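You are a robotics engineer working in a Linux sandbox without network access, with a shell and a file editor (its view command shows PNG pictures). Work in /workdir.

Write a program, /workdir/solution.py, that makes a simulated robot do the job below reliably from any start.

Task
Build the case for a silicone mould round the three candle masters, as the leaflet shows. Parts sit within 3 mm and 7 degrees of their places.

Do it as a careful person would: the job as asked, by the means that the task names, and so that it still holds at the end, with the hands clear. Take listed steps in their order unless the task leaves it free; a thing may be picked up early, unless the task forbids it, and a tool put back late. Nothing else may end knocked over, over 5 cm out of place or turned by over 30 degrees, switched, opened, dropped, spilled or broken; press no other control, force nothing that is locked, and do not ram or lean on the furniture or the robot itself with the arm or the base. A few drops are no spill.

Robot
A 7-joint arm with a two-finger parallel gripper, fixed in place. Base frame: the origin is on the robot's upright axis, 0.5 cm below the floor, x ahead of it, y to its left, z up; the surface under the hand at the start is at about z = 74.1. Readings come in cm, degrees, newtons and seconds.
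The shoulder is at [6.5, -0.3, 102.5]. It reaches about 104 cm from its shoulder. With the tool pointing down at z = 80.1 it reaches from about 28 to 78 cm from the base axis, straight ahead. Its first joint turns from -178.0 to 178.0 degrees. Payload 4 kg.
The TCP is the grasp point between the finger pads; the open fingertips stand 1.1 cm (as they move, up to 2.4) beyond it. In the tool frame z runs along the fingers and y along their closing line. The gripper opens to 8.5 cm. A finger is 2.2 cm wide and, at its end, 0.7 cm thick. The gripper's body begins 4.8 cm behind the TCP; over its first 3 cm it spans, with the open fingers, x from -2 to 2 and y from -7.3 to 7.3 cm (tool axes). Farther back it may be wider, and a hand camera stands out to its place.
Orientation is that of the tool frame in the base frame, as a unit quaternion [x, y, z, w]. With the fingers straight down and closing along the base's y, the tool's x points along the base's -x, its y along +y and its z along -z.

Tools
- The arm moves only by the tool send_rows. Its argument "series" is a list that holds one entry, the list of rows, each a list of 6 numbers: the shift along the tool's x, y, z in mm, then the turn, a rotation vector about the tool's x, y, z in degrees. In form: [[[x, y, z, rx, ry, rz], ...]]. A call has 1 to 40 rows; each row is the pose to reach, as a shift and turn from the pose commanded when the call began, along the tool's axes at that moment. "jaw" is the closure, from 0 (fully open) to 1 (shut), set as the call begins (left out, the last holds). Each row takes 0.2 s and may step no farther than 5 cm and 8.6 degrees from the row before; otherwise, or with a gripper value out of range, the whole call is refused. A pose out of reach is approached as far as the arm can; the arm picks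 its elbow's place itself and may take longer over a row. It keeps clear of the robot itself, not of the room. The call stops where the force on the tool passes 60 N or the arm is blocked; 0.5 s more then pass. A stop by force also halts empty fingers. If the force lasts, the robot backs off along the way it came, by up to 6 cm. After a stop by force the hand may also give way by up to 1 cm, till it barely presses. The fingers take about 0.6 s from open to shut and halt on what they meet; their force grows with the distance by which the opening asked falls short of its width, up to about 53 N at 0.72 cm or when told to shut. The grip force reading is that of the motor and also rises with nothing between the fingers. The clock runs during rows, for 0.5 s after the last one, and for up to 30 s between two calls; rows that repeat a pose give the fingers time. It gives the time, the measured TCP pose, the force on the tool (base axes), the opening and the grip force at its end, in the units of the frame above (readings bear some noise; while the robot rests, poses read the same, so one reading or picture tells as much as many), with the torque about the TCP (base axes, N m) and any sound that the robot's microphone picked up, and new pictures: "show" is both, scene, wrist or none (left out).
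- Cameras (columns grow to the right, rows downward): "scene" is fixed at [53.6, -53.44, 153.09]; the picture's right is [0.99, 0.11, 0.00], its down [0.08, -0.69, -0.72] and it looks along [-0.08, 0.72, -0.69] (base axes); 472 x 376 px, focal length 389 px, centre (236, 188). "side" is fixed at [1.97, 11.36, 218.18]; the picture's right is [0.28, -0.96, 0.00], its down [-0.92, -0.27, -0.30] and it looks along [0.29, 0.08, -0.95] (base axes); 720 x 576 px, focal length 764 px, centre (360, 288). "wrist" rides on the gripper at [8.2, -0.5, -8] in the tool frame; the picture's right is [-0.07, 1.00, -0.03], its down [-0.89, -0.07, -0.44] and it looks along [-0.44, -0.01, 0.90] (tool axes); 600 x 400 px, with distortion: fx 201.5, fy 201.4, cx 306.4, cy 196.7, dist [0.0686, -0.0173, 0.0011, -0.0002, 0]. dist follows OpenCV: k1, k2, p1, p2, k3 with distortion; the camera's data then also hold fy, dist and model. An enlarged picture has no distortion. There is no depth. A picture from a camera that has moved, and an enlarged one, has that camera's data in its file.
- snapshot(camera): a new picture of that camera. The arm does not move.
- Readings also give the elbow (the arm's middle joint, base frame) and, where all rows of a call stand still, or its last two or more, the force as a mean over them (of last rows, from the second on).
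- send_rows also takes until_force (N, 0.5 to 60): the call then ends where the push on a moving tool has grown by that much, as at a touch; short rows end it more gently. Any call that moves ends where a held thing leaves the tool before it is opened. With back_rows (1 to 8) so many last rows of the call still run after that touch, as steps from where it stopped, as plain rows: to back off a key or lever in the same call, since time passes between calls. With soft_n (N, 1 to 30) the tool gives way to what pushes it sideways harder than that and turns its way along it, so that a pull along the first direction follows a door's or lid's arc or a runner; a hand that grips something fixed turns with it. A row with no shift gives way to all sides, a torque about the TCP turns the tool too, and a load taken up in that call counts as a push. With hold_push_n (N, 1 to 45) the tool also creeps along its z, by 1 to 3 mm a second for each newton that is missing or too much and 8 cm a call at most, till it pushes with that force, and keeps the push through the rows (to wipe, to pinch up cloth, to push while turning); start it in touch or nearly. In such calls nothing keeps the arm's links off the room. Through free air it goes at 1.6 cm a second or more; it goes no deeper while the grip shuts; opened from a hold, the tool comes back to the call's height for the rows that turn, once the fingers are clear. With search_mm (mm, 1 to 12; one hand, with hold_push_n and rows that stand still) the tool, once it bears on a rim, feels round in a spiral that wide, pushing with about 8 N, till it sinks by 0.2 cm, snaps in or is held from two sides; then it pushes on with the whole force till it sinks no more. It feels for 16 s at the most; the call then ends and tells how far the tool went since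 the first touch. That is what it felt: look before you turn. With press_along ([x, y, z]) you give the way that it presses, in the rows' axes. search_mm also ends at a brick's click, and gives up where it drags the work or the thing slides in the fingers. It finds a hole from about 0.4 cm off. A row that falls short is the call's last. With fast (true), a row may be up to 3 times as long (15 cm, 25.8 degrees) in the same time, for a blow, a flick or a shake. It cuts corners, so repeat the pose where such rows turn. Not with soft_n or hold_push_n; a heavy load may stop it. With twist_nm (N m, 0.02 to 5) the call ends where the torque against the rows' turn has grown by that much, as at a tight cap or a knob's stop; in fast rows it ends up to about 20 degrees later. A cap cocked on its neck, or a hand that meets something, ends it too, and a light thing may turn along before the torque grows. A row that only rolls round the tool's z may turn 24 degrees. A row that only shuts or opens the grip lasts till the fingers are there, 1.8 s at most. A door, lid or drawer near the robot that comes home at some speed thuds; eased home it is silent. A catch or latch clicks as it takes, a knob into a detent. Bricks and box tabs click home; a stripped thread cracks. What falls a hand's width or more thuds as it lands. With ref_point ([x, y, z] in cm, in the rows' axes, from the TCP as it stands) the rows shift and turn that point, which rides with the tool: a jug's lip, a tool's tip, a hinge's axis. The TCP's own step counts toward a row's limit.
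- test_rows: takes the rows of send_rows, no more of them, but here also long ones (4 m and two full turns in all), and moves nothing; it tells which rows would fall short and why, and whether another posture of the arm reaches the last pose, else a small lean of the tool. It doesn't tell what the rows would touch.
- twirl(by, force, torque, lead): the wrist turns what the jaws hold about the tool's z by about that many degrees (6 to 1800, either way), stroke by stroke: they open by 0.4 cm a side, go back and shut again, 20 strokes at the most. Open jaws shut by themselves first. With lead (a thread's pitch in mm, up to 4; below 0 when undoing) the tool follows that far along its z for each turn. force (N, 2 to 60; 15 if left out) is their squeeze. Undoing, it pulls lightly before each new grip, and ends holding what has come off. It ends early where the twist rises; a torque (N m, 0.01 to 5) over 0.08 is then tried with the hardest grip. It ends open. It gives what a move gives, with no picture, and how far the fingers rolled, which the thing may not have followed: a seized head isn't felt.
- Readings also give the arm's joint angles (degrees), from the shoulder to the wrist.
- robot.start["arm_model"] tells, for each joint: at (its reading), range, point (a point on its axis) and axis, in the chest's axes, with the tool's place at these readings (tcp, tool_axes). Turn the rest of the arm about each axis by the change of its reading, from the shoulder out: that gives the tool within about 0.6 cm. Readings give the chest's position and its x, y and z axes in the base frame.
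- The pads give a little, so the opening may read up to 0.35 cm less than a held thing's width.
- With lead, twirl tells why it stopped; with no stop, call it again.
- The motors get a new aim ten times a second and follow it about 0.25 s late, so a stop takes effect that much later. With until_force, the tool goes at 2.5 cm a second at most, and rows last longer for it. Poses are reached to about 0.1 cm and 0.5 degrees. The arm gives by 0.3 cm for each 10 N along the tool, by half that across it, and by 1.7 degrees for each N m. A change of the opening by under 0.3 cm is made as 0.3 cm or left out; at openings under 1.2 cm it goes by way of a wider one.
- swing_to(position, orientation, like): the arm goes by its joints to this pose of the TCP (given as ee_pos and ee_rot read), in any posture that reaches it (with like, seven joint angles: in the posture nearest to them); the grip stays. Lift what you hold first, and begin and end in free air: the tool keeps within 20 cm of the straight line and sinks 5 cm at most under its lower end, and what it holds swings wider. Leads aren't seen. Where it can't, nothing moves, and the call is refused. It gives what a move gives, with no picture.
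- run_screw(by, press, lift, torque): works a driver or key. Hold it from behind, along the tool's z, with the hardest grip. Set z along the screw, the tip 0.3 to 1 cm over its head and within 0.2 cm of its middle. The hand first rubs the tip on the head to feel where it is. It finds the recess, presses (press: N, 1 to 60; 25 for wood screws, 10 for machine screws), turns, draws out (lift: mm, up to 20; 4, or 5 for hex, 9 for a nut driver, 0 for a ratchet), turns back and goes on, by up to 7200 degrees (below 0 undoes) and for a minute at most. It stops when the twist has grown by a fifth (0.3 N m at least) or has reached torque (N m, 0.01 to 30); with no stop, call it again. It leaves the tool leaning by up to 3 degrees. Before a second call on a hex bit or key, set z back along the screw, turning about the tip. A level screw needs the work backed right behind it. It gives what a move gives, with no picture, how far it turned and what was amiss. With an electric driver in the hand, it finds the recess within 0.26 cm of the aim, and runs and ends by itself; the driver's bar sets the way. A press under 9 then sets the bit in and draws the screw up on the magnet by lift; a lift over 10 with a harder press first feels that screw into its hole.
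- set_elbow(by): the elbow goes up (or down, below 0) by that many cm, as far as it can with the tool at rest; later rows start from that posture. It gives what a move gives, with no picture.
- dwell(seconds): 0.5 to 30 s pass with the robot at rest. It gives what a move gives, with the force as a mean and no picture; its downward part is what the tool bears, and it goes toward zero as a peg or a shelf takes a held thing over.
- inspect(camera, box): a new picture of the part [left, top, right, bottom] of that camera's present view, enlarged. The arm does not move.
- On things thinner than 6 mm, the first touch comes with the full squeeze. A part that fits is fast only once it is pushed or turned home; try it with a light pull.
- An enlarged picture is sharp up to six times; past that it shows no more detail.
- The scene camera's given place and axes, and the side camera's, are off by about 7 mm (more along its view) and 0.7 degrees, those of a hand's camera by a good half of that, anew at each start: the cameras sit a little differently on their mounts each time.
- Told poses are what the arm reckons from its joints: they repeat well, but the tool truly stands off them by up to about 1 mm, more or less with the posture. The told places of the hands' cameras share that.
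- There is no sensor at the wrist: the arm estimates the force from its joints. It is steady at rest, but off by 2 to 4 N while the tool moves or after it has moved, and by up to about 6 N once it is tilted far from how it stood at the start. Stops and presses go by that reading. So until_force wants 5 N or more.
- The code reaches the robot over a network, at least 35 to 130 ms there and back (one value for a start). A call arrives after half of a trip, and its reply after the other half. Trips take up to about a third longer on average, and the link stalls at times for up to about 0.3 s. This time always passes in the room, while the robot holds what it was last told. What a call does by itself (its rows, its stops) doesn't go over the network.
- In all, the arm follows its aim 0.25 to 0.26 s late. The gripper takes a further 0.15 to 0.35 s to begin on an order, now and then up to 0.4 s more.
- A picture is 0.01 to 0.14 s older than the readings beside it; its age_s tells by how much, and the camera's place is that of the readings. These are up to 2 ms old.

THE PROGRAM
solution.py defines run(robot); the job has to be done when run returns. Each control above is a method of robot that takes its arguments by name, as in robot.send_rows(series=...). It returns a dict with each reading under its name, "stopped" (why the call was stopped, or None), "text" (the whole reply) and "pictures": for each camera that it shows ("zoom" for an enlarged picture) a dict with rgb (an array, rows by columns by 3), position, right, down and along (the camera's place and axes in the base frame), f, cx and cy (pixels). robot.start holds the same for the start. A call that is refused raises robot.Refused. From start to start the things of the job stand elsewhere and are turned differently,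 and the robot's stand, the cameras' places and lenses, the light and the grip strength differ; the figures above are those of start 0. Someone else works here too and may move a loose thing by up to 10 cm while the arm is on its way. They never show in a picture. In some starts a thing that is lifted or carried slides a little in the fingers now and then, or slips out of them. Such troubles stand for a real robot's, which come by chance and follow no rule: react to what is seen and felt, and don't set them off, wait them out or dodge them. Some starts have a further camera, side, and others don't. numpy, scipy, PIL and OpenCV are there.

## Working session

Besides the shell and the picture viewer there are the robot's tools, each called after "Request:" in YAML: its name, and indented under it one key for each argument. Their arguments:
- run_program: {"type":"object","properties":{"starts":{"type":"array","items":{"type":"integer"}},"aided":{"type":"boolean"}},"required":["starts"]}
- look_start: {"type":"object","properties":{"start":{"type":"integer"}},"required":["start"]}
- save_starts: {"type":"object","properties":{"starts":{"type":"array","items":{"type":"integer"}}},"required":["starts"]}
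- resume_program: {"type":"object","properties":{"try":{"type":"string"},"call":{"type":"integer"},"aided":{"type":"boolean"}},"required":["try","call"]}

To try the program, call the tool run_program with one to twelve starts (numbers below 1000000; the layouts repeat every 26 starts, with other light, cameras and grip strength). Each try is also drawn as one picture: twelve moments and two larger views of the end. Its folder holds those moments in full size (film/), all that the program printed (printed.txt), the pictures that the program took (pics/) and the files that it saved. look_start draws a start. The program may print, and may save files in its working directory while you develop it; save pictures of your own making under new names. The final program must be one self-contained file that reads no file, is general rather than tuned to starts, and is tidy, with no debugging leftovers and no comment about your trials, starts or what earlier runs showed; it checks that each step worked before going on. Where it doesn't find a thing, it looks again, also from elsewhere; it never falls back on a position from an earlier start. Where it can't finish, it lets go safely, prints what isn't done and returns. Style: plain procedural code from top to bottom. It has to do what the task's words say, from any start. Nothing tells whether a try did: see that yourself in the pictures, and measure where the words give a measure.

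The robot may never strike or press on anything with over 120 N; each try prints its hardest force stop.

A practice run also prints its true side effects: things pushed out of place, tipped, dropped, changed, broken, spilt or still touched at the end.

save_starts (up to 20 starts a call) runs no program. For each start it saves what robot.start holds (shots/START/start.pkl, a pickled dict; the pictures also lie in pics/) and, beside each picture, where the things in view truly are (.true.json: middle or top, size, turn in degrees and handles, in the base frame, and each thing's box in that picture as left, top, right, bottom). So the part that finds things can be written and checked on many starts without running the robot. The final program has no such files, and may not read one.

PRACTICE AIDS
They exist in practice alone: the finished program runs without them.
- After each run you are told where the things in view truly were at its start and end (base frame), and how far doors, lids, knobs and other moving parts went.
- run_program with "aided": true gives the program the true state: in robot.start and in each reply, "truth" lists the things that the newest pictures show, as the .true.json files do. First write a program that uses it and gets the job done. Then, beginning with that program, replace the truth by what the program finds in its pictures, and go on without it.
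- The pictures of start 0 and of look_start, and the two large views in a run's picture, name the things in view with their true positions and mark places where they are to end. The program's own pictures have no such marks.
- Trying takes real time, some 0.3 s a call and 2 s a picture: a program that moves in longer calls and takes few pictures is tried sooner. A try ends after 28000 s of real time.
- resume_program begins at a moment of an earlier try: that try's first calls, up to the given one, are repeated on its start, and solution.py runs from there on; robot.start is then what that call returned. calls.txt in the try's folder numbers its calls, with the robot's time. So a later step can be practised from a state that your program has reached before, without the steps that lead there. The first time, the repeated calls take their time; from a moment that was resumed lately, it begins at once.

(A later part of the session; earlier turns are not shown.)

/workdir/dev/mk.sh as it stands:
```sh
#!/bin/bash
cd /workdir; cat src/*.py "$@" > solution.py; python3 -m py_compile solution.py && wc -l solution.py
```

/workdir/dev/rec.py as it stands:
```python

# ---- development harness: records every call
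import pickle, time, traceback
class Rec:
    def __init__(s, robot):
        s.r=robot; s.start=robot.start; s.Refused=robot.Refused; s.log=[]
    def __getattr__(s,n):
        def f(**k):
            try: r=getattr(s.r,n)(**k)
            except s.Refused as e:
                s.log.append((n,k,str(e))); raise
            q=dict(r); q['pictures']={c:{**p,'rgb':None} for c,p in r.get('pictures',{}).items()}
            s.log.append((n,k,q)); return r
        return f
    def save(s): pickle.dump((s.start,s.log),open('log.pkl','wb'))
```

```bash
cd /workdir && cat src/60_find.py src/62_leaflet.py src/63_fallen.py src/65_survey.py src/68_review.py
```

```text
# ---------------------------------------------------------------- finding the parts

def occupancy(w, kind, pictures, points, unseen=0.0):
    """How well the pictures agree that these points have the colour of this kind of thing."""
    total = count = 0.0
    for picture in pictures:
        spots = pixels(picture, moved(inv(eye(w, picture)), points))
        free = sample(picture.free, spots)
        total, count = total + free * sample(likeness(w, picture, kind), spots), count + free
    lacking = np.maximum(min(2, len(pictures)) - count, 0)
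    return ((total + lacking * np.sqrt(unseen)) / (count + lacking)) ** 2


def propose(w, kind, pictures, middle, half, stance=np.eye(4)):
    """The places and turns near the middle where the kind's shape best fills what has its colour."""
    shape, cell = w.shapes[kind], 0.4
    solid = stance @ w.scale
    box = moved(solid, shape.box)
    levels = box[:, 2].max() * np.array([0.45, 0.7, 0.9] if kind in PANELS else [0.1, 0.45, 0.8])
    grid = table_grid(middle, 0, w.plate.pose[2, 3], half, cell)
    layers = [occupancy(w, kind, pictures, grid + (0, 0, z)) for z in levels]
    yaws = np.arange(0, 180, 4 if np.ptp(box, axis=0)[:2].max() > 7 else 10)
    radius = cell * np.ceil((norm(box[:, :2], axis=1).max() + 2) / cell)
    merits = np.zeros((len(yaws),) + grid.shape[:2], np.float32)
    for (k, yaw), (z, layer) in product(enumerate(yaws), zip(levels, layers)):
        points = moved(inv(solid), table_grid((0, 0), -yaw, z, radius, cell))
        distance = np.maximum(shape.low - points, points - shape.high).max(2)
        inside, ring = ramp(distance, cell / 2, -cell / 2), ramp(np.abs(distance - 1.2), 0.8, 0.6)
        merits[k] += cv2.filter2D(layer, -1, inside / inside.sum() - ring / ring.sum()) / len(levels)
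    best = merits.max(0)
    peaks = np.argwhere((best == ndimage.maximum_filter(best, 9)) & (best > 0.2))
    peaks = sorted(map(tuple, peaks), key=lambda peak: -best[peak])[:25]
    return [upright(grid[peak], yaws[merits[(..., *peak)].argmax()]) @ stance for peak in peaks]


def add_thing(w, kind, pose, lost=False):
    w.things.append(SimpleNamespace(kind=kind, pose=pose, seat=None, lost=lost, begun=False))
    return w.things[-1]


def group_of(w, kind):
    """The things that stand together with this one, itself first, and their poses from its place on the table."""
    rack = {"long": (0, -SLOT_Y, SLOT_FLOOR), "short": (0, SLOT_Y, SLOT_FLOOR), "block": (0, 0, 0)}
    if kind not in rack:
        return [(kind, np.eye(4))]
    return [(member, frame(moved(w.scale, np.subtract(rack[member], (0, rack[kind][1], 0)))))
            for member in sorted(rack, key=lambda member: member != kind)]


def fit_on_table(w, group, pose, pictures, others, reaches=(6, 4, 3)):
    """Refines the place and the turn of a group of things that rests on the table."""
    members = [SimpleNamespace(kind=kind, pose=pose @ offset) for kind, offset in group]
    views = [(picture, inv(eye(w, picture))) for picture in pictures]

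    def unpack(v):
        return upright(pose[:3, 3] + v[:3], v[3]) @ frame(-pose[:3, 3]) @ pose

    sights = [(m.kind, picture, others + [n for n in members if n is not m]) for m in members for picture, _ in views]
    result = fit(w, sights, lambda v: [view @ unpack(v) @ offset @ w.scale for _, offset in group for _, view in views],
                 (1, 1, 0.08, 15), reaches)
    result.pose = unpack(result.values)
    return result


def recognise(w, group, pose, pictures, others):
    """The best fit of the group near a proposed pose, over the turns that its colour leaves open."""
    kind = group[0][0]
    middle = moved(pose @ w.scale, w.shapes[kind].box).mean(0)
    showing = [p for p in pictures if sample(p.free, pixels(p, moved(inv(eye(w, p)), [middle])))[0] > 0.5]
    showing = sorted(showing, key=lambda p: norm(eye(w, p)[:3, 3] - middle) / p.f)[:4] or pictures[:1]
    turns = (0, 180) if len(group) > 1 else (0,) if kind in PANELS + ("tie",) or pose[2, 2] < 0.9 else (0, 30, -30)
    shifts = (0, -2, 2) if len(group) > 1 else (0,)
    results = [fit_on_table(w, group, pose @ upright((shift, 0, 0), turn), showing, others)
               for shift, turn in product(shifts, turns)]
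    return max(results, key=lambda result: result.share)


def centre_of(w, kind):
    """The middle of a thing's box, in its own frame."""
    return moved(w.scale, w.shapes[kind].box).mean(0)


def distance_to(w, thing, points, growth=0.0):
    """How far points lie outside a thing's box, grown by so much; below zero inside it."""
    shape, points = w.shapes[thing.kind], moved(inv(solid_pose(w, thing)), points)
    return (np.maximum(shape.low - points, points - shape.high) - growth).max(-1)


def within(w, thing, points, growth):
    return distance_to(w, thing, points, growth) < 0


def overlaps(w, kind, pose, others):
    """Whether a thing at this pose would have its middle in one of the others, or its foot in the plate.

    All that lies behind the leaflet counts as a part of it.
    """
    middle = moved(pose, centre_of(w, kind))
    foot = np.r_[middle[:2], moved(pose @ w.scale, w.shapes[kind].skin)[:, 2].min() + 1.3]
    for leaflet in things_of(w, "leaflet"):
        across, behind, _ = moved(inv(leaflet.pose), middle)
        if abs(across) < 20 and behind > -1:
            return True
    return any(within(w, thing, foot if thing.kind == "plate" else middle, 0.0 if thing.kind in BASES else 0.5)
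               for thing in others)


def hunt(merit, span, step, count):
    """The parameters, within the span of zero, that have most merit: a random search that narrows."""
    dice = np.random.default_rng(0)
    trials = dice.uniform(-1, 1, (count, len(span))) * span
    for width in np.geomspace(2, 0.3, 8):
        best = trials[np.argsort(-merit(trials))[:30]]
        trials = np.repeat(best, 30, 0) + dice.normal(size=(900, len(span))) * step * width
        trials = np.vstack([best, trials.clip(np.negative(span), span)])
    return best[0]


def find_leaflet(w, pictures):
    """Finds the white sheet that leans behind the plate, if the pictures show it."""
    marks = [(x, 0.03 * sign, sign) for x, sign in product(np.linspace(-0.45, 0.45, 7), (-1, 1))]
    marks += [(side * (0.5 - 0.03 * sign), up, sign)
              for side, up, sign in product((-1, 1), (0.04, 0.12, 0.2, 0.3), (-1, 1))]
    across, up, signs = np.array(marks).T
    behind = upright(w.plate.pose[:3, 3], bearing(w, w.plate.pose[:3, 3]) - 90) @ frame((0, 20, 0))

    def merit(trials):
        x, y, yaw, width, lean = trials.T[..., None] + np.reshape((0, 0, 0, 40, 30), (5, 1, 1))
        flat = x + 1j * y + width * (across + 1j * up * np.sin(np.radians(lean))) * np.exp(1j * np.radians(yaw))
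        points = np.dstack([flat.real, flat.imag, width * up * np.cos(np.radians(lean))])
        return occupancy(w, "leaflet", pictures, moved(behind, points), 0.5) @ signs / (signs > 0).sum()

    x, y, yaw, width, lean = hunt(merit, (30, 25, 50, 9, 6), (1, 1, 2, 1.5, 2), 60000)
    pose = behind @ upright((x, y, 0), yaw) @ frame(turn=(-30 - lean, 0, 0))

    def unpack(v):
        return pose @ frame(v[:3], v[3:6]) @ np.diag([1 + width / 40 + v[6]] * 3 + [1])

    result = fit(w, [("leaflet", picture, w.things) for picture in pictures],
                 lambda v: [inv(eye(w, picture)) @ unpack(v) for picture in pictures],
                 (1, 1, 1, 3, 2, 2, 0.05), (14, 10, 6, 4))
    if result.share > 0.6:
        w.leaflet = add_thing(w, "leaflet", unpack(result.values))


def read_leaflet(w):
    """The masters from left to right in the leaflet's view from above, or None. Turns the plate's axes to match."""
    if w.plate.pose[:3, 0] @ w.leaflet.pose[:3, 0] < 0:
        w.plate.pose = w.plate.pose @ upright((0, 0, 0), 180)
    points = moved(w.leaflet.pose, cuboid(np.arange(10.5, 18.5, 0.1), [0], np.arange(4, 9.5, 0.1)))
    middle = points.mean(0)
    for yaw, tilt, lean in ((0, 50, 0), (-90, 0, -20), (90, 0, 20)):
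        if travel(w, view_pose(w, middle, bearing(w, middle) + yaw, 30, tilt, lean, lean)):
            pictures = [take_picture(w, points)]
            inks = {kind: ndimage.uniform_filter(occupancy(w, kind, pictures, points).reshape(80, -1), 11)
                    for kind in MASTERS}
            LOG('ink', [(round(float(i.max()), 2), int(i.max(1).argmax())) for i in inks.values()])
            if all(ink.max() > 0.2 for ink in inks.values()):
                return sorted(MASTERS, key=lambda kind: inks[kind].max(1).argmax())
    return None


def tumbled_poses(w, kind, pictures, middle, half, others):
    """For each patch of the kind's colour near the middle, the poses at any tilt in which its shape fills it."""
    shape, cell, centre = w.shapes[kind], 0.4, centre_of(w, kind)
    corner = np.r_[middle[:2] - half, w.plate.pose[2, 3] - cell]
    grid = corner + cell * np.moveaxis(np.indices((round(2 * half / cell),) * 2 + (30,)), 0, -1)
    volume = occupancy(w, kind, pictures, grid)
    for thing in others:
        volume[within(w, thing, grid, 0.0 if thing.kind in BASES else 0.6)] = 0
    blurred = ndimage.gaussian_filter(volume, 3, mode="constant")
    peaks = np.argwhere((blurred == ndimage.maximum_filter(blurred, 15)) & (blurred > 0.08))
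    normals = (shape.left + shape.right) / norm(shape.left + shape.right, axis=1, keepdims=True)
    outer = np.random.default_rng(0).choice(np.flatnonzero(outside_by(shape, shape.points + normals) > 0.5), 70)
    marks = np.vstack([moved(w.scale, shape.points[outer]) + out * normals[outer] - centre for out in (-0.35, 0.8)])
    for peak in sorted(map(tuple, peaks), key=lambda peak: -blurred[peak])[:4]:
        poses = []
        for stance in (frame(), frame(turn=(90, 0, 0)), frame(turn=(0, 180 if kind in MASTERS else 90, 0))):
            def merit(trials):
                turns = Rotation.from_euler("ZYX", trials[:, 3:], degrees=True).as_matrix()
                points = turns @ moved(stance, marks).T + (grid[peak] - corner + trials[:, :3])[..., None]
                filled = ndimage.map_coordinates(volume, points.transpose(1, 0, 2) / cell, order=1)
                return filled @ np.repeat((1.0, -0.5), 70) / 70 - np.abs(trials[:, 4:]).sum(1) / 1500

            reach = 1 + 0.7 * np.ptp(marks, axis=0).max() / 2
            best = hunt(merit, (reach, reach, 3, 180, 45, 45), (0.5, 0.5, 0.4, 6, 5, 7), 8000)
            turn = Rotation.from_euler("ZYX", best[3:], degrees=True)
            pose = frame(grid[peak] + best[:3], turn.as_rotvec(degrees=True))
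            poses += [pose @ upright((0, 0, 0), yaw) @ stance @ frame(-centre)
                      for yaw in (range(0, 360, 45) if kind in MASTERS else (0, 180) if kind == "post" else (0,))]
        yield poses


# ---------------------------------------------------------------- the survey of the table

def things_of(w, *kinds):
    return [thing for thing in w.things if thing.kind in kinds]


def all_but(w, *things):
    return [other for other in w.things if not any(other is thing for thing in things)]


def stands_free(w, kind, pose):
    """Whether a thing at this pose would cut into none of the known things."""
    surface = moved(pose @ w.scale, w.shapes[kind].skin)
    return not any(within(w, thing, surface, -0.3).sum() > 2 for thing in w.things)


def find_kind(w, kind, pictures, least_share):
    """Adds the things of this kind that the pictures show, till all of them are known."""
    group, count = group_of(w, kind), COUNTS.get(kind, 2)
    least_share += 0.09 * (len(group) > 1)
    proposals = propose(w, kind, pictures, w.plate.pose[:3, 3], 76) if len(things_of(w, kind)) < count else []
    for pose in proposals:
        if len(things_of(w, kind)) < count and not overlaps(w, kind, pose, w.things):
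            result = recognise(w, group, pose, pictures, w.things)
            on_edge, in_view = [tally.reshape(len(group), -1).sum(1) for tally in (result.on_edge, result.in_view)]
            if (result.share > least_share and (on_edge > 0.45 * np.maximum(in_view, 80)).all()
                    and all(stands_free(w, member, result.pose @ offset) for member, offset in group)):
                for member, offset in group:
                    add_thing(w, member, result.pose @ offset)


def stretched(w, by):
    """The kit's scale with this change upright, about the level of the plate's top."""
    return frame((0, 0, -PLATE_TOP * by)) @ (w.scale + np.diag([0, 0, by, 0]))


def stretch_kit(w, by):
    for thing in w.things:
        thing.pose = raised(thing.pose, -PLATE_TOP * by)
    w.scale[2, 2] += by


def measure_heights(w, pictures):
    """Fits the kit's upright scale to the posts and masters."""
    things = things_of(w, "post", *MASTERS)
    pairs = list(product(range(len(things)), pictures))

    def place(v):
        poses = [thing.pose @ upright((x, y, 0), yaw) @ stretched(w, v[-1])
                 for thing, (x, y, yaw) in zip(things, v[:-1].reshape(-1, 3))]
        return [inv(eye(w, picture)) @ poses[k] for k, picture in pairs]

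    values = fit(w, [(things[k].kind, picture, all_but(w, things[k])) for k, picture in pairs], place,
                 (0.3, 0.3, 5) * len(things) + (0.15,), (10, 7, 5, 3, 3)).values
    for thing, (x, y, yaw) in zip(things, values[:-1].reshape(-1, 3)):
        thing.pose = thing.pose @ upright((x, y, 0), yaw)
    stretch_kit(w, values[-1])


def unknown_parts(w):
    """The kinds of the parts that have not been seen yet, once for each part."""
    return [kind for kind, count in COUNTS.items() for _ in range(count - len(things_of(w, kind)))]


def survey(w):
    """Looks over the table for its edges, the leaflet and the parts, from further sides while something is missing."""
    pictures = []
    for yaw, sides, height, least_share in ((-90, range(-62, 44, 15), 31, 0.66), (90, range(-40, 51, 15), 33, 0.64),
                                            (-120, range(-60, 49, 12), 29, 0.6)):
        latest = [take_picture(w) for side in sides if travel(w, overlook(w, side, w.plate.pose[2, 3] + height, yaw))]
        pictures += latest
        batches = [pictures] + [latest] * (0 < len(latest) < len(pictures))
        find_wall(w, pictures)
        if not things_of(w, "leaflet"):
            find_leaflet(w, pictures)
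        for batch, kind in product(batches, MASTERS + ("post",)):
            find_kind(w, kind, batch, least_share)
        if things_of(w, "post"):
            measure_heights(w, pictures)
        for batch, kind in product(batches, ("long", "block", "short", "tie")):
            find_kind(w, kind, batch, least_share)
        if w.brink is not None and things_of(w, "leaflet") and not unknown_parts(w):
            return


def find_wall(w, pictures):
    """Finds the table's near edge, and its left edge along the wall, if the pictures show them."""
    ahead = upright(w.plate.pose[:3, 3], bearing(w, w.plate.pose[:3, 3]))
    share, inset = np.array(list(product(np.linspace(0.1, 1, 14), (-4, -1.5, -0.5, -0.2, 0.2, 0.5, 1.5, 4)))).T
    typical = np.array([0, 55, 25])

    def contrasts(trials):
        yaw, left, front = (trials + typical).T[..., None]
        edges = np.array([45 * share - 1j * inset, inset - 60j * share])[:, None]
        flat = np.exp(1j * np.radians(yaw)) * (1j * left - front + edges)
        points = moved(ahead, np.stack([flat.real, flat.imag, 0 * flat.real], -1))
        return occupancy(w, "table", pictures, points, 0.5) @ np.sign(inset) / (inset > 0).sum()

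    best = hunt(lambda trials: contrasts(trials).sum(0), (40, 40, 25), (1.0, 1.0, 1.5), 10000)
    yaw, left, front = best + typical
    LOG('wall', best + typical, contrasts(best[None]).ravel())
    if contrasts(best[None]).min() > 0.3:
        w.wall = np.r_[direction(yaw - 90), left] @ inv(ahead)
        w.brink = np.r_[direction(yaw), front] @ inv(ahead)


def calibrate_scene_camera(w):
    """Measures the error of the fixed camera's mount, and the kit's upright scale again, from plate and parts."""
    things = [w.plate] + things_of(w, "post", "tie", *MASTERS)
    close = take_picture(w, corners_of(w, w.plate), 5.0, "scene")
    pictures = [close] + [take_picture(w, corners_of(w, thing), 4.0, "scene") for thing in things[1:]]
    _, spots, normals = outline(w.shapes["plate"], close, inv(close.told) @ solid_pose(w, w.plate))
    grey = likeness(w, close, "plate")

    def merit(shifts):
        return sum(np.sign(-k) * sample(grey, spots + k * normals + shifts[:, None]).mean(1) for k in (-8, -3, 3, 8))

    right, down = np.degrees(hunt(merit, (0.06 * close.f,) * 2, (2, 2), 2000) / close.f)
    error = frame(turn=(down, -right, 0))
    for count, reaches in ((1, (12, 8, 5)), (len(things), (20, 14, 10, 6, 4, 3))):
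        pairs = list(zip(things, pictures))[:count]
        result = fit(w, [(thing.kind, picture, all_but(w, thing)) for thing, picture in pairs],
                     lambda v: [inv(picture.told @ error @ frame(v[:3], v[3:6])) @ thing.pose @ stretched(w, v[6])
                                for thing, picture in pairs], (0.7, 0.7, 1.2, 0.7, 0.7, 0.7, 0.02), reaches)
        error = error @ frame(result.values[:3], result.values[3:6])
    if result.share > 0.6:
        stretch_kit(w, result.values[6])
        w.mount_error["scene"] = error
        w.calibrated.append("scene")


# ---------------------------------------------------------------- looking again

def look_at(w, thing, margin=2.0):
    """Enlarged pictures of a thing from the calibrated cameras."""
    return [take_picture(w, corners_of(w, thing), margin, camera) for camera in w.calibrated]


def look_round(w, middle, half):
    """Pictures of a part of the table from several sides."""
    region, pictures = middle + lathed([(half, 0), (half, 5)]), []
    for yaw, tilt, lean, aside in ((-90, -22, 0, 0), (-90, 10, 22, 12), (-90, 0, -8, -17), (-50, 35, 0, 0)):
        if travel(w, view_pose(w, middle, bearing(w, middle) + yaw, 32, tilt, lean, aside)):
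            pictures.append(take_picture(w, region, 0))
    return pictures + [take_picture(w, region, 0, w.calibrated[-1])]


def riders(w, thing):
    """The parts that stand on the plate or in a block."""
    return [part for part in things_of(w, *COUNTS) if thing.kind in BASES and part is not w.held
            and within(w, thing, moved(part.pose, centre_of(w, part.kind)), (0, 0, 12))]


def set_pose(w, thing, pose):
    """Gives a thing a new pose, and takes along what stands on it.

    A part within 3 mm and 7 degrees of a seat sits in it. The seat then holds it, till it is seen well off it.
    """
    for part in riders(w, thing):
        part.pose = pose @ inv(thing.pose) @ part.pose
    centre, former = centre_of(w, thing.kind), thing.seat
    thing.pose, thing.lost, thing.seat = pose, False, None
    for seat, turn in product([seat for seat in w.seats if seat.kind == thing.kind], turns_of(w, thing.kind)):
        error = inv(pose_of(seat) @ turn) @ pose
        most_shift, most_turn = ((1, 1, 0.5), (14, 14, 30)) if seat is former else (0.3, 7)
        if norm((moved(error, centre) - centre) / most_shift) < 1 and norm(turn_of(error) / most_turn) < 1:
            thing.pose, thing.seat = pose_of(seat) @ turn, seat


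def credibility(w, kind, result, pictures, others):
    """How much a fit is to be believed, from 0 to 1, by edges and colour; 0 if it floats or cuts into a part."""
    surface = moved(result.pose @ w.scale, w.shapes[kind].skin)
    height = surface[:, 2].min() - w.plate.pose[2, 3]
    gaps = np.array([outside_by(w.shapes[t.kind], moved(inv(solid_pose(w, t)), surface)) for t in others])
    cuts = (gaps[[t.kind in COUNTS for t in others]] < -0.3).sum()
    if overlaps(w, kind, result.pose, others) or cuts > 2 or height < -0.5 or min(height, gaps.min()) > 1:
        return 0.0
    core = (3 * surface + surface.mean(0)) / 4
    colours = [sample(likeness(w, p, kind), pixels(p, moved(inv(eye(w, p)), core)))[unhidden(w, p, core, others)]
               for p in pictures]
    colour = 1.0 if kind in BASES else np.concatenate(colours + [[0]]).mean()
    return result.on_edge.sum() / (result.in_view.sum() + 50) * ramp(colour, 0.15, 0.35)


def landmarks(w, thing):
    """The other things whose places are sure, whatever has become of this one."""
    return [other for other in all_but(w, thing, *riders(w, thing)) if not other.lost]


def shown_in(w, thing, pictures):
    """False if the pictures show the place of a thing without it."""
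    result = fit_pose(w, thing.kind, thing.pose, pictures, all_but(w, thing), (0.2, 0.2, 0.2, 2, 2, 2), (14, 9, 6, 4))
    LOG('still', thing.kind, result.values[:6], result.on_edge, result.in_view)
    return result.share > 0.45 or result.in_view.sum() < 25 * len(pictures)


def confirm(w, thing, pictures):
    """Measures a resting thing anew. False, and the thing counts as lost, if it is not about where it was.

    A seated part is doubted less readily, and not at all while a tie bar closes it in.
    """
    play = [(0.5, 0.002), (0.5, 0.002), (0.002, 3)] if thing.kind in BASES else [(0.5, 0.4), (0.5, 0.4), (0.05, 5)]
    spread = (np.abs(thing.pose[:3, :3]).T @ play).T.ravel()
    spread[3] += 3 * (thing.kind in PANELS)
    result = fit_pose(w, thing.kind, thing.pose, pictures, all_but(w, thing), spread, (6, 4, 3))
    seated = in_place(thing)
    closed_in = seated and thing.kind != "tie" and any(in_place(tie) for tie in things_of(w, "tie"))
    if result.share < (0.65 if seated else 0.8):
        wider = fit_pose(w, thing.kind, thing.pose, pictures, all_but(w, thing), spread, (20, 14, 9, 6, 4))
        result = wider if wider.share > result.share + 0.07 else result
    LOG('confirm', thing.kind, result.values[:6], result.on_edge, result.in_view)
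    belief = credibility(w, thing.kind, result, pictures, landmarks(w, thing)) if thing.lost else result.share
    if belief > (0.45 if thing.kind in BASES else 0.5 if seated else 0.6):
        set_pose(w, thing, result.pose)
    elif result.in_view.sum() > (80 if seated else 40) and not closed_in:
        thing.lost = True
    return not thing.lost


def sightings(w, thing, pictures, middle, half, others):
    """Fits of a lost thing near the middle: resting on the table or at a block, then lying in any way."""
    kind, guesses = thing.kind, []
    if kind in PANELS:
        for block in things_of(w, "block"):
            shifts = product((0, -3, 3), (-SLOT_Y, SLOT_Y), (SLOT_FLOOR, BLOCK_TOP))
            if norm(block.pose[:3, 3] - middle) < half:
                guesses.append([block.pose @ frame(moved(w.scale, shift)) for shift in shifts])
        flat = frame((0, 0, size_of(w, kind)[1] / 2), (90, 0, 0)) @ frame(-centre_of(w, kind))
        poses = [pose for pose in propose(w, kind, pictures, middle, half, flat) if not overlaps(w, kind, pose, others)]
        guesses += [[pose @ inv(flat) @ upright((0, 0, 0), yaw) @ flat for yaw in (0, 90)] for pose in poses[:4]]
    else:
        group = [(member.kind, inv(thing.pose) @ member.pose) for member in [thing] + riders(w, thing)]
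        poses = [pose for pose in propose(w, kind, pictures, middle, half) if not overlaps(w, kind, pose, others)]
        for pose in poses[:6]:
            yield [recognise(w, group, pose, pictures, others)]
    for poses in chain(guesses, [] if kind in BASES else tumbled_poses(w, kind, pictures, middle, half, others)):
        yield [fit_pose(w, kind, pose, pictures, others, (1, 1, 1, 15, 15, 15), (16, 11, 8, 5, 3)) for pose in poses]


def search(w, thing, pictures, middle, half):
    """Gives a lost thing the pose at which the pictures show it, if they do."""
    others, pose, most = landmarks(w, thing), None, 0.69
    for results in sightings(w, thing, pictures, middle, half, others):
        for result in results:
            belief = credibility(w, thing.kind, result, pictures, others) if result.share > most else 0
            if belief > most:
                pose, most = result.pose, belief
        if most > 0.8:
            break
    LOG('search', thing.kind, most, pose is not None and (moved(pose, centre_of(w, thing.kind)), pose[2, :3]))
    if pose is not None:
        flipped = thing.kind == "plate" and pose[:3, 0] @ thing.pose[:3, 0] < 0
        set_pose(w, thing, pose @ upright((0, 0, 0), 180 * flipped))


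def review(w, place, half=17.0):
    """Looks at a place from several sides, and finds again what is no longer where it was."""
    middle = np.r_[place[:2], w.plate.pose[2, 3]]
    pictures = look_round(w, middle, half)
    for kinds in (BASES, COUNTS):
        things = [thing for thing in things_of(w, *kinds) if thing is not w.held]
        for thing in things:
            distance = norm(thing.pose[:2, 3] - middle[:2])
            if distance < half or (distance < half + 10 and not shown_in(w, thing, pictures)):
                confirm(w, thing, pictures)
        for thing in things:
            if thing.lost:
                search(w, thing, pictures, middle, half + 7)


def seek(w, thing):
    """Looks for a lost thing round the place where it was last known, then all over. False if it is not seen."""
    last = thing.pose[:3, 3]
    places = [last + away * direction(bearing(w, last) + yaw)
              for away, yaw in ((0, 0), (24, 90), (24, -90), (18, 180), (18, 0))]
    for place in places + [w.shoulder + 58 * direction(w.ahead + side) for side in (-45, -22, 0, 22, 45)]:
        if thing.lost:
            review(w, place, 24.0)
    return not thing.lost
```

```bash
cd /workdir && dev/mk.sh dev/rec.py dev/h4.py && df -h /workdir | tail -1 && du -sh runs
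```

```text
1997 solution.py
/dev/vda        252G  8.7G   73G  11% /
7.0G	runs
```

Request:
run_program:
  starts: [267,268,269,270,271,272,273,274,275,276,277,278]
  aided: true

```text
start 267: the program ran to its end; ended at 727 s after 408 calls; force stops 0; side effects: none; picture: runs/032_start267/film.png
truly, at the start (base frame, cm): mould case plate middle [50.7, 42.1, 73.5], turned -122.0 degrees; corner post middle [60.6, 27.0, 76.6], turned -55.0 degrees; corner post middle [47.5, 25.1, 76.6], turned -78.0 degrees; corner post middle [49.8, 17.2, 76.6], turned -8.0 degrees; corner post middle [57.8, 14.5, 76.6], turned -83.0 degrees; bubble candle master middle [51.0, 75.8, 74.9], turned -61.0 degrees; fluted candle master middle [41.9, 52.9, 74.9], turned 52.0 degrees; stepped candle master middle [24.4, 49.3, 74.9], turned 163.0 degrees; long wall panel middle [32.9, 65.1, 76.1], turned 130.0 degrees; short wall panel middle [29.9, 62.6, 76.1], turned 130.0 degrees; tie bar middle [20.8, 60.0, 73.1], turned -124.0 degrees; long wall panel middle [76.5, 26.7, 76.1], turned 113.0 degrees; short wall panel middle [73.0, 25.1, 76.1], turned 113.0 degrees; tie bar middle [67.4, 4.9, 73.1], turned -34.0 degrees; panel block middle [74.8, 25.9, 73.3], turned -67.0 degrees
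truly, at the end (base frame, cm): mould case plate middle [55.9, 37.3, 73.5], turned -132.0 degrees; corner post middle [53.3, 28.0, 77.4], turned -131.0 degrees; corner post middle [47.0, 33.5, 77.4], turned -132.0 degrees; corner post middle [58.6, 46.6, 77.4], turned 48.0 degrees; corner post middle [64.8, 41.1, 77.4], turned -41.0 degrees; bubble candle master middle [52.5, 33.4, 76.5], turned -132.0 degrees; fluted candle master middle [56.0, 37.3, 76.5], turned -42.0 degrees; stepped candle master middle [59.4, 41.2, 76.5], turned 139.0 degrees; long wall panel middle [52.8, 40.1, 77.1], turned 49.0 degrees; short wall panel middle [50.2, 30.7, 77.1], turned 139.0 degrees; tie bar middle [61.8, 43.8, 81.4], turned -132.0 degrees; long wall panel middle [59.0, 34.6, 77.1], turned -132.0 degrees; short wall panel middle [61.7, 43.8, 77.1], turned 138.0 degrees; tie bar middle [50.2, 30.8, 81.4], turned -131.0 degrees; panel block middle [31.4, 63.9, 73.3], turned -50.0 degrees; leaflet middle [72.4, 59.7, 85.9], turned -39.0 degrees
The case is built.

start 268: the program ran to its end; ended at 593 s after 359 calls; force stops 0; side effects: none; picture: runs/032_start268/film.png
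truly, at the start (base frame, cm): mould case plate middle [49.7, 25.5, 65.8], turned 23.0 degrees; corner post middle [52.8, 16.0, 68.7], turned -37.0 degrees; corner post middle [49.9, 10.1, 68.7], turned -39.0 degrees; corner post middle [55.6, 9.3, 68.7], turned -96.0 degrees; corner post middle [65.1, 11.2, 68.7], turned -62.0 degrees; bubble candle master middle [27.6, 41.6, 67.1], turned 32.0 degrees; fluted candle master middle [51.2, 55.3, 67.1], turned 113.0 degrees; stepped candle master middle [56.7, 41.9, 67.1], turned 2.0 degrees; long wall panel middle [45.5, 45.4, 68.3], turned 91.0 degrees; short wall panel middle [41.7, 45.3, 68.3], turned 91.0 degrees; tie bar middle [20.9, 57.6, 65.4], turned 165.0 degrees; long wall panel middle [81.0, 12.9, 68.3], turned 124.0 degrees; short wall panel middle [77.8, 10.7, 68.3], turned 124.0 degrees; tie bar middle [69.1, -13.9, 65.4], turned -145.0 degrees; panel block middle [43.6, 45.4, 65.6], turned -89.0 degrees
truly, at the end (base frame, cm): mould case plate middle [49.7, 25.5, 65.8], turned 23.0 degrees; corner post middle [59.3, 25.2, 69.5], turned -67.0 degrees; corner post middle [40.1, 26.0, 69.5], turned 23.0 degrees; corner post middle [56.1, 32.8, 69.5], turned -67.0 degrees; corner post middle [43.3, 18.4, 69.5], turned 23.0 degrees; bubble candle master middle [44.9, 23.6, 68.6], turned 23.0 degrees; fluted candle master middle [49.7, 25.6, 68.6], turned 113.0 degrees; stepped candle master middle [54.5, 27.6, 68.6], turned 23.0 degrees; long wall panel middle [48.1, 29.4, 69.2], turned 23.0 degrees; short wall panel middle [41.7, 22.2, 69.2], turned -67.0 degrees; tie bar middle [41.7, 22.2, 73.3], turned -157.0 degrees; long wall panel middle [51.3, 21.8, 69.2], turned -157.0 degrees; short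 wall panel middle [57.7, 29.0, 69.2], turned 113.0 degrees; tie bar middle [57.7, 29.0, 73.3], turned 23.0 degrees; panel block middle [43.5, 45.4, 65.6], turned -89.0 degrees
The case is built.

start 269: the program ran to its end; ended at 613 s after 360 calls; force stops 0; side effects: none; picture: runs/032_start269/film.png
truly, at the start (base frame, cm): mould case plate middle [50.3, 35.4, 75.3], turned 7.0 degrees; corner post middle [53.6, 17.0, 78.2], turned -52.0 degrees; corner post middle [50.0, 10.7, 78.2], turned -60.0 degrees; corner post middle [60.3, 7.0, 78.2], turned -103.0 degrees; corner post middle [71.2, -1.4, 78.2], turned -55.0 degrees; bubble candle master middle [25.6, 46.1, 76.6], turned 28.0 degrees; fluted candle master middle [60.4, 64.1, 76.6], turned 171.0 degrees; stepped candle master middle [20.1, 56.3, 76.6], turned -80.0 degrees; long wall panel middle [34.0, 57.0, 77.8], turned 106.0 degrees; short wall panel middle [29.6, 55.8, 77.8], turned 106.0 degrees; tie bar middle [25.6, 73.4, 74.9], turned 54.0 degrees; long wall panel middle [67.9, 16.0, 77.8], turned 131.0 degrees; short wall panel middle [64.5, 13.1, 77.8], turned 131.0 degrees; tie bar middle [73.7, -12.4, 74.9], turned 16.0 degrees; panel block middle [31.8, 56.4, 75.1], turned -74.0 degrees
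truly, at the end (base frame, cm): mould case plate middle [50.3, 35.4, 75.3], turned 7.0 degrees; corner post middle [39.5, 38.9, 78.9], turned 7.0 degrees; corner post middle [59.9, 41.6, 78.9], turned -83.0 degrees; corner post middle [61.1, 31.9, 78.9], turned -83.0 degrees; corner post middle [40.8, 29.3, 78.9], turned 7.0 degrees; bubble candle master middle [44.2, 34.6, 78.1], turned 8.0 degrees; fluted candle master middle [50.3, 35.4, 78.1], turned -172.0 degrees; stepped candle master middle [56.4, 36.2, 78.1], turned -172.0 degrees; long wall panel middle [49.7, 40.2, 78.7], turned -173.0 degrees; short wall panel middle [40.2, 34.1, 78.7], turned 98.0 degrees; tie bar middle [60.5, 36.8, 82.7], turned 7.0 degrees; long wall panel middle [51.0, 30.6, 78.7], turned -173.0 degrees; short wall panel middle [60.5, 36.8, 78.7], turned -83.0 degrees; tie bar middle [40.2, 34.1, 82.7], turned -173.0 degrees; panel block middle [31.8, 56.4, 75.1], turned -74.0 degrees
The case is built.

start 270: the program ran to its end; ended at 1273 s after 1083 calls; force stops 0; side effects: none; picture: runs/032_start270/film.png
truly, at the start (base frame, cm): mould case plate middle [51.3, 35.7, 75.9], turned -80.0 degrees; corner post middle [63.8, 16.8, 78.9], turned -72.0 degrees; corner post middle [57.5, 8.0, 78.9], turned -91.0 degrees; corner post middle [58.0, 1.6, 78.9], turned -45.0 degrees; corner post middle [28.5, 30.9, 78.9], turned -39.0 degrees; bubble candle master middle [29.8, 56.4, 77.2], turned -148.0 degrees; fluted candle master middle [27.8, 41.2, 77.2], turned 154.0 degrees; stepped candle master middle [55.4, -6.2, 77.2], turned 146.0 degrees; long wall panel middle [49.3, 65.2, 78.4], turned 118.0 degrees; short wall panel middle [45.2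, 63.1, 78.4], turned 118.0 degrees; tie bar middle [15.9, 67.7, 75.5], turned 171.0 degrees; long wall panel middle [76.2, 5.0, 78.4], turned 100.0 degrees; short wall panel middle [71.7, 4.2, 78.4], turned 100.0 degrees; tie bar middle [39.6, 15.0, 75.5], turned 48.0 degrees
truly, at the end (base frame, cm): mould case plate middle [51.3, 35.7, 75.9], turned -80.0 degrees; corner post middle [44.7, 45.3, 79.7], turned -80.0 degrees; corner post middle [48.2, 24.6, 79.7], turned -80.0 degrees; corner post middle [54.5, 46.9, 79.7], turned 10.0 degrees; corner post middle [58.2, 26.3, 79.7], turned 96.0 degrees; bubble candle master middle [50.3, 42.0, 78.8], turned -170.0 degrees; fluted candle master middle [51.3, 35.7, 78.8], turned -170.0 degrees; stepped candle master middle [52.3, 29.6, 78.8], turned -170.0 degrees; long wall panel middle [46.4, 35.0, 79.4], turned 100.0 degrees; short wall panel middle [53.2, 25.5, 79.4], turned 10.0 degrees; tie bar middle [52.4, 5.7, 75.5], turned 97.0 degrees; long wall panel middle [56.4, 36.7, 79.4], turned -79.0 degrees; short wall panel middle [49.6, 46.1, 79.4], turned -170.0 degrees; tie bar middle [49.6, 46.1, 83.6], turned 100.0 degrees
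Not in place: tie bar

start 271: the program ran to its end; ended at 656 s after 388 calls; force stops 0; side effects: none; picture: runs/032_start271/film.png
truly, at the start (base frame, cm): mould case plate middle [33.6, 31.8, 73.6], turned -148.0 degrees; corner post middle [38.0, 57.5, 76.8], turned -47.0 degrees; corner post middle [48.0, 26.8, 76.8], turned -41.0 degrees; corner post middle [50.3, 7.8, 76.8], turned -5.0 degrees; corner post middle [51.3, 2.4, 76.8], turned -81.0 degrees; bubble candle master middle [6.2, 51.2, 75.0], turned 131.0 degrees; fluted candle master middle [55.6, 20.0, 75.1], turned -42.0 degrees; stepped candle master middle [24.1, 43.4, 75.0], turned 169.0 degrees; long wall panel middle [15.3, 66.8, 76.3], turned 110.0 degrees; short wall panel middle [10.8, 65.2, 76.3], turned 110.0 degrees; tie bar middle [-5.7, 67.2, 73.2], turned 44.0 degrees; long wall panel middle [73.4, 26.1, 76.3], turned 134.0 degrees; short wall panel middle [69.9, 22.8, 76.3], turned 134.0 degrees; tie bar middle [72.5, 0.4, 73.2], turned -22.0 degrees; panel block middle [13.0, 66.0, 73.4], turned -70.0 degrees
truly, at the end (base frame, cm): mould case plate middle [33.6, 31.8, 73.6], turned -148.0 degrees; corner post middle [27.2, 21.6, 77.6], turned -58.0 degrees; corner post middle [45.6, 33.3, 77.6], turned -58.0 degrees; corner post middle [40.1, 42.1, 77.6], turned -58.0 degrees; corner post middle [21.6, 30.4, 77.6], turned -58.0 degrees; bubble candle master middle [28.1, 28.4, 76.7], turned 32.0 degrees; fluted candle master middle [33.6, 31.9, 76.7], turned -57.0 degrees; stepped candle master middle [39.2, 35.4, 76.7], turned 122.0 degrees; long wall panel middle [30.8, 36.3, 77.4], turned 32.0 degrees; short wall panel middle [24.4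, 26.0, 77.4], turned 122.0 degrees; tie bar middle [42.9, 37.7, 81.8], turned 32.0 degrees; long wall panel middle [36.4, 27.5, 77.4], turned -148.0 degrees; short wall panel middle [42.9, 37.7, 77.4], turned -58.0 degrees; tie bar middle [24.4, 26.0, 81.8], turned 33.0 degrees; panel block middle [13.0, 66.0, 73.4], turned -70.0 degrees
The case is built.

start 272: the program ran to its end; ended at 658 s after 386 calls; force stops 0; side effects: none; picture: runs/032_start272/film.png
truly, at the start (base frame, cm): mould case plate middle [34.5, 58.2, 75.7], turned 22.0 degrees; corner post middle [47.7, 49.1, 78.7], turned -65.0 degrees; corner post middle [43.9, 37.5, 78.7], turned -59.0 degrees; corner post middle [45.2, 26.3, 78.7], turned -69.0 degrees; corner post middle [49.5, 36.0, 78.7], turned -70.0 degrees; bubble candle master middle [29.0, 43.8, 77.0], turned -124.0 degrees; fluted candle master middle [-0.2, 72.8, 77.1], turned -114.0 degrees; stepped candle master middle [21.0, 48.9, 77.0], turned 15.0 degrees; long wall panel middle [12.0, 79.8, 78.3], turned 143.0 degrees; short wall panel middle [9.6, 76.7, 78.3], turned 143.0 degrees; tie bar middle [-1.1, 63.4, 75.3], turned -111.0 degrees; long wall panel middle [62.3, 43.0, 78.3], turned 153.0 degrees; short wall panel middle [60.5, 39.5, 78.3], turned 153.0 degrees; tie bar middle [66.5, 21.2, 75.3], turned 88.0 degrees; panel block middle [61.4, 41.3, 75.5], turned -27.0 degrees
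truly, at the end (base frame, cm): mould case plate middle [34.5, 58.2, 75.7], turned 22.0 degrees; corner post middle [27.9, 51.0, 79.5], turned 22.0 degrees; corner post middle [24.8, 58.8, 79.5], turned 22.0 degrees; corner post middle [41.1, 65.5, 79.5], turned -68.0 degrees; corner post middle [44.3, 57.7, 79.5], turned -68.0 degrees; bubble candle master middle [29.6, 56.3, 78.6], turned -68.0 degrees; fluted candle master middle [34.5, 58.2, 78.7], turned 112.0 degrees; stepped candle master middle [39.4, 60.2, 78.6], turned 22.0 degrees; long wall panel middle [36.1, 54.4, 79.3], turned 22.0 degrees; short wall panel middle [42.7, 61.6, 79.3], turned 112.0 degrees; tie bar middle [42.7, 61.6, 83.5], turned -158.0 degrees; long wall panel middle [33.0, 62.2, 79.3], turned -158.0 degrees; short wall panel middle [26.3, 54.9, 79.3], turned 112.0 degrees; tie bar middle [26.3, 54.9, 83.5], turned -158.0 degrees; panel block middle [61.4, 41.3, 75.5], turned -27.0 degrees
The case is built.

start 273: the program ran to its end; ended at 681 s after 396 calls; force stops 0; side effects: none; picture: runs/032_start273/film.png
truly, at the start (base frame, cm): mould case plate middle [49.3, 33.3, 76.3], turned -171.0 degrees; corner post middle [52.5, 24.9, 79.6], turned -54.0 degrees; corner post middle [48.8, 0.7, 79.6], turned -43.0 degrees; corner post middle [54.6, 9.0, 79.6], turned -59.0 degrees; corner post middle [74.5, -3.9, 79.6], turned -39.0 degrees; bubble candle master middle [21.2, 53.2, 77.8], turned 79.0 degrees; fluted candle master middle [18.4, 46.4, 77.8], turned -158.0 degrees; stepped candle master middle [47.3, 52.8, 77.8], turned -147.0 degrees; long wall panel middle [37.5, 54.2, 79.1], turned 119.0 degrees; short wall panel middle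 [34.1, 52.3, 79.1], turned 119.0 degrees; tie bar middle [29.4, 38.7, 75.9], turned -63.0 degrees; long wall panel middle [80.3, 14.2, 79.1], turned 119.0 degrees; short wall panel middle [76.8, 12.3, 79.1], turned 119.0 degrees; tie bar middle [59.2, -7.9, 75.9], turned 177.0 degrees; panel block middle [35.8, 53.2, 76.1], turned -61.0 degrees; leaflet middle [71.5, 52.5, 87.5], turned -56.0 degrees
truly, at the end (base frame, cm): mould case plate middle [49.3, 33.3, 76.3], turned -171.0 degrees; corner post middle [58.8, 30.5, 80.5], turned -81.0 degrees; corner post middle [57.5, 38.9, 80.5], turned 9.0 degrees; corner post middle [39.9, 36.2, 80.5], turned 9.0 degrees; corner post middle [41.2, 27.8, 80.5], turned 99.0 degrees; bubble candle master middle [44.1, 32.6, 79.5], turned 9.0 degrees; fluted candle master middle [49.3, 33.4, 79.6], turned 99.0 degrees; stepped candle master middle [54.6, 34.2, 79.5], turned -171.0 degrees; long wall panel middle [48.7, 37.6, 80.2], turned -171.0 degrees; short wall panel middle [40.5, 32.0, 80.2], turned 99.0 degrees; tie bar middle [40.6, 32.0, 84.9], turned 9.0 degrees; long wall panel middle [50.0, 29.2, 80.2], turned -171.0 degrees; short wall panel middle [58.2, 34.7, 80.2], turned -81.0 degrees; tie bar middle [58.2, 34.7, 84.9], turned 9.0 degrees; panel block middle [35.8, 53.2, 76.1], turned -61.0 degrees; leaflet middle [71.5, 52.5, 87.5], turned -56.0 degrees
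The case is built.

start 274: the program ran to its end; ended at 675 s after 395 calls; force stops 0; side effects: none; picture: runs/032_start274/film.png
truly, at the start (base frame, cm): mould case plate middle [39.4, 53.6, 76.7], turned -89.0 degrees; corner post middle [35.1, 31.9, 80.0], turned -40.0 degrees; corner post middle [38.6, 27.3, 80.0], turned -34.0 degrees; corner post middle [57.9, 19.3, 80.0], turned -63.0 degrees; corner post middle [59.7, 23.4, 80.0], turned -49.0 degrees; bubble candle master middle [31.1, 80.9, 78.2], turned -38.0 degrees; fluted candle master middle [14.5, 57.6, 78.2], turned 0.0 degrees; stepped candle master middle [3.8, 64.0, 78.2], turned 43.0 degrees; long wall panel middle [23.4, 78.6, 79.5], turned 140.0 degrees; short wall panel middle [20.9, 75.6, 79.5], turned 140.0 degrees; tie bar middle [13.4, 69.3, 76.3], turned -10.0 degrees; long wall panel middle [58.0, 44.2, 79.5], turned 160.0 degrees; short wall panel middle [56.6, 40.4, 79.5], turned 160.0 degrees; tie bar middle [42.5, 29.5, 76.3], turned 38.0 degrees
truly, at the end (base frame, cm): mould case plate middle [39.4, 53.6, 76.7], turned -89.0 degrees; corner post middle [43.6, 62.7, 80.9], turned 1.0 degrees; corner post middle [43.8, 44.6, 80.9], turned 91.0 degrees; corner post middle [35.1, 62.6, 80.9], turned -90.0 degrees; corner post middle [35.2, 44.5, 80.9], turned 1.0 degrees; bubble candle master middle [39.4, 59.0, 79.9], turned -89.0 degrees; fluted candle master middle [39.4, 53.6, 80.0], turned 1.0 degrees; stepped candle master middle [39.5, 48.2, 79.9], turned 0.0 degrees; long wall panel middle [35.2, 53.5, 80.6], turned 91.0 degrees; short wall panel middle [39.5, 44.6, 80.6], turned 1.0 degrees; tie bar middle [39.5, 44.6, 85.3],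 turned -89.0 degrees; long wall panel middle [43.7, 53.7, 80.6], turned -89.0 degrees; short wall panel middle [39.4, 62.6, 80.6], turned -179.0 degrees; tie bar middle [39.4, 62.6, 85.3], turned -89.0 degrees
The case is built.

start 275: the program ran to its end; ended at 666 s after 381 calls; force stops 0; side effects: none; picture: runs/032_start275/film.png
truly, at the start (base frame, cm): mould case plate middle [37.3, 50.8, 75.6], turned -165.0 degrees; corner post middle [41.0, 28.4, 78.7], turned -54.0 degrees; corner post middle [47.7, 31.3, 78.7], turned -58.0 degrees; corner post middle [44.1, 25.8, 78.7], turned -90.0 degrees; corner post middle [48.8, 20.2, 78.7], turned -37.0 degrees; bubble candle master middle [10.5, 53.7, 77.0], turned 169.0 degrees; fluted candle master middle [2.1, 70.8, 77.0], turned 121.0 degrees; stepped candle master middle [21.9, 38.2, 77.0], turned 118.0 degrees; long wall panel middle [25.5, 70.8, 78.2], turned 109.0 degrees; short wall panel middle [21.5, 69.4, 78.2], turned 109.0 degrees; tie bar middle [-3.7, 80.2, 75.2], turned -146.0 degrees; long wall panel middle [62.4, 36.6, 78.2], turned 132.0 degrees; short wall panel middle [59.3, 33.7, 78.2], turned 132.0 degrees; tie bar middle [74.2, 19.2, 75.2], turned 29.0 degrees; panel block middle [60.8, 35.2, 75.4], turned -48.0 degrees
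truly, at the end (base frame, cm): mould case plate middle [37.9, 45.9, 75.6], turned -165.0 degrees; corner post middle [48.3, 43.9, 79.5], turned -165.0 degrees; corner post middle [27.6, 47.9, 79.5], turned 15.0 degrees; corner post middle [29.8, 39.1, 79.5], turned 14.0 degrees; corner post middle [46.0, 52.7, 79.5], turned 14.0 degrees; bubble candle master middle [32.4, 44.5, 78.6], turned -166.0 degrees; fluted candle master middle [37.9, 45.9, 78.6], turned 14.0 degrees; stepped candle master middle [43.4, 47.4, 78.6], turned 105.0 degrees; long wall panel middle [39.0, 41.5, 79.2], turned 14.0 degrees; short wall panel middle [47.1, 48.3, 79.2], turned 104.0 degrees; tie bar middle [47.1, 48.3, 83.5], turned -166.0 degrees; long wall panel middle [36.8, 50.3, 79.2], turned -165.0 degrees; short wall panel middle [28.7, 43.5, 79.2], turned -76.0 degrees; tie bar middle [28.7, 43.6, 83.5], turned -166.0 degrees; panel block middle [60.8, 35.1, 75.4], turned -48.0 degrees
The case is built.

start 276: the program ran to its end; ended at 632 s after 376 calls; force stops 0; side effects: none; picture: runs/032_start276/film.png
truly, at the start (base frame, cm): mould case plate middle [40.5, 41.7, 71.5], turned 121.0 degrees; corner post middle [53.0, 23.6, 74.3], turned -24.0 degrees; corner post middle [47.8, 21.0, 74.3], turned -41.0 degrees; corner post middle [43.2, 64.2, 74.3], turned -73.0 degrees; corner post middle [58.2, 17.7, 74.3], turned -32.0 degrees; bubble candle master middle [22.9, 49.3, 72.7], turned -113.0 degrees; fluted candle master middle [63.5, 7.6, 72.8], turned 70.0 degrees; stepped candle master middle [58.0, 38.5, 72.7], turned -155.0 degrees; long wall panel middle [32.0, 66.2, 73.9], turned 99.0 degrees; short wall panel middle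 [27.9, 65.5, 73.9], turned 99.0 degrees; tie bar middle [15.7, 62.9, 71.1], turned -4.0 degrees; long wall panel middle [70.0, 22.9, 73.9], turned 130.0 degrees; short wall panel middle [66.8, 20.2, 73.9], turned 130.0 degrees; tie bar middle [36.4, 26.7, 71.1], turned 38.0 degrees; panel block middle [68.4, 21.5, 71.3], turned -50.0 degrees
truly, at the end (base frame, cm): mould case plate middle [40.5, 41.7, 71.5], turned 121.0 degrees; corner post middle [39.5, 52.2, 75.1], turned -59.0 degrees; corner post middle [49.3, 35.9, 75.1], turned -59.0 degrees; corner post middle [31.7, 47.6, 75.1], turned -59.0 degrees; corner post middle [41.6, 31.2, 75.1], turned -59.0 degrees; bubble candle master middle [37.6, 46.6, 74.2], turned -149.0 degrees; fluted candle master middle [40.5, 41.7, 74.3], turned -149.0 degrees; stepped candle master middle [43.5, 36.8, 74.2], turned -59.0 degrees; long wall panel middle [36.6, 39.4, 74.8], turned -59.0 degrees; short wall panel middle [45.4, 33.6, 74.8], turned 31.0 degrees; tie bar middle [35.6, 49.9, 78.8], turned -59.0 degrees; long wall panel middle [44.4, 44.1, 74.8], turned -59.0 degrees; short wall panel middle [35.6, 49.9, 74.8], turned -149.0 degrees; tie bar middle [45.4, 33.6, 78.8], turned -59.0 degrees; panel block middle [68.4, 21.5, 71.3], turned -50.0 degrees
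The case is built.

start 277: the program ran to its end; ended at 610 s after 357 calls; force stops 0; side effects: none; picture: runs/032_start277/film.png
truly, at the start (base frame, cm): mould case plate middle [43.2, 44.4, 80.4], turned -160.0 degrees; corner post middle [35.6, 20.2, 83.8], turned -64.0 degrees; corner post middle [51.3, 19.1, 83.8], turned -6.0 degrees; corner post middle [17.9, 49.2, 83.8], turned -6.0 degrees; corner post middle [14.4, 56.1, 83.8], turned -70.0 degrees; bubble candle master middle [48.4, 9.8, 81.9], turned 59.0 degrees; fluted candle master middle [55.2, 9.2, 82.0], turned 168.0 degrees; stepped candle master middle [-2.0, 74.2, 81.9], turned 50.0 degrees; long wall panel middle [30.8, 66.4, 83.3], turned 148.0 degrees; short wall panel middle [28.5, 62.7, 83.3], turned 148.0 degrees; tie bar middle [4.4, 62.1, 80.0], turned -142.0 degrees; long wall panel middle [57.7, 28.6, 83.3], turned 135.0 degrees; short wall panel middle [54.6, 25.4, 83.3], turned 135.0 degrees; tie bar middle [72.8, 9.8, 80.0], turned 41.0 degrees; panel block middle [56.1, 27.0, 80.2], turned -45.0 degrees
truly, at the end (base frame, cm): mould case plate middle [43.2, 44.5, 80.4], turned -160.0 degrees; corner post middle [51.0, 52.4, 84.7], turned -70.0 degrees; corner post middle [32.1, 45.6, 84.7], turned 110.0 degrees; corner post middle [54.2, 43.5, 84.7], turned -70.0 degrees; corner post middle [35.4, 36.6, 84.7], turned -70.0 degrees; bubble candle master middle [37.5, 42.5, 83.7], turned 110.0 degrees; fluted candle master middle [43.2, 44.5, 83.7], turned -160.0 degrees; stepped candle master middle [48.8, 46.6, 83.7], turned -70.0 degrees; long wall panel middle [44.9, 40.0, 84.4], turned 20.0 degrees; short wall panel middle [52.6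, 48.0, 84.4], turned 110.0 degrees; tie bar middle [33.8, 41.1, 89.1], turned -160.0 degrees; long wall panel middle [41.6, 49.0, 84.4], turned -160.0 degrees; short wall panel middle [33.7, 41.1, 84.4], turned 110.0 degrees; tie bar middle [52.6, 48.0, 89.1], turned -160.0 degrees; panel block middle [56.1, 27.0, 80.2], turned -45.0 degrees
The case is built.

start 278: the program ran to its end; ended at 620 s after 360 calls; force stops 0; side effects: none; picture: runs/032_start278/film.png
truly, at the start (base frame, cm): mould case plate middle [42.0, 45.0, 68.4], turned 157.0 degrees; corner post middle [56.2, 35.5, 71.3], turned -48.0 degrees; corner post middle [27.4, 34.6, 71.3], turned -35.0 degrees; corner post middle [50.7, 19.3, 71.3], turned -22.0 degrees; corner post middle [68.4, 24.2, 71.3], turned -42.0 degrees; bubble candle master middle [25.3, 39.7, 69.7], turned 40.0 degrees; fluted candle master middle [61.3, 28.0, 69.7], turned 157.0 degrees; stepped candle master middle [15.1, 66.9, 69.7], turned 61.0 degrees; long wall panel middle [29.5, 75.5, 70.9], turned 137.0 degrees; short wall panel middle [26.6, 72.4, 70.9], turned 137.0 degrees; tie bar middle [1.3, 59.5, 68.1], turned -146.0 degrees; long wall panel middle [70.9, 39.2, 70.9], turned 144.0 degrees; short wall panel middle [68.4, 35.8, 70.9], turned 144.0 degrees; tie bar middle [41.5, 31.0, 68.1], turned -137.0 degrees; panel block middle [69.6, 37.5, 68.2], turned -36.0 degrees
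truly, at the end (base frame, cm): mould case plate middle [42.0, 45.0, 68.4], turned 157.0 degrees; corner post middle [49.1, 37.0, 72.1], turned -23.0 degrees; corner post middle [52.7, 45.5, 72.1], turned -23.0 degrees; corner post middle [34.9, 53.1, 72.1], turned -23.0 degrees; corner post middle [31.3, 44.6, 72.1], turned -23.0 degrees; bubble candle master middle [36.7, 47.3, 71.2], turned 157.0 degrees; fluted candle master middle [42.0, 45.0, 71.3], turned 157.0 degrees; stepped candle master middle [47.3, 42.8, 71.2], turned -23.0 degrees; long wall panel middle [40.2, 40.8, 71.8], turned 157.0 degrees; short wall panel middle [50.8, 41.3, 71.8], turned 67.0 degrees; tie bar middle [50.9, 41.2, 75.9], turned 157.0 degrees; long wall panel middle [43.8, 49.3, 71.8], turned -23.0 degrees; short wall panel middle [33.1, 48.9, 71.8], turned -113.0 degrees; tie bar middle [33.1, 48.9, 75.9], turned -23.0 degrees; panel block middle [69.6, 37.5, 68.2], turned -36.0 degrees
The case is built.
```

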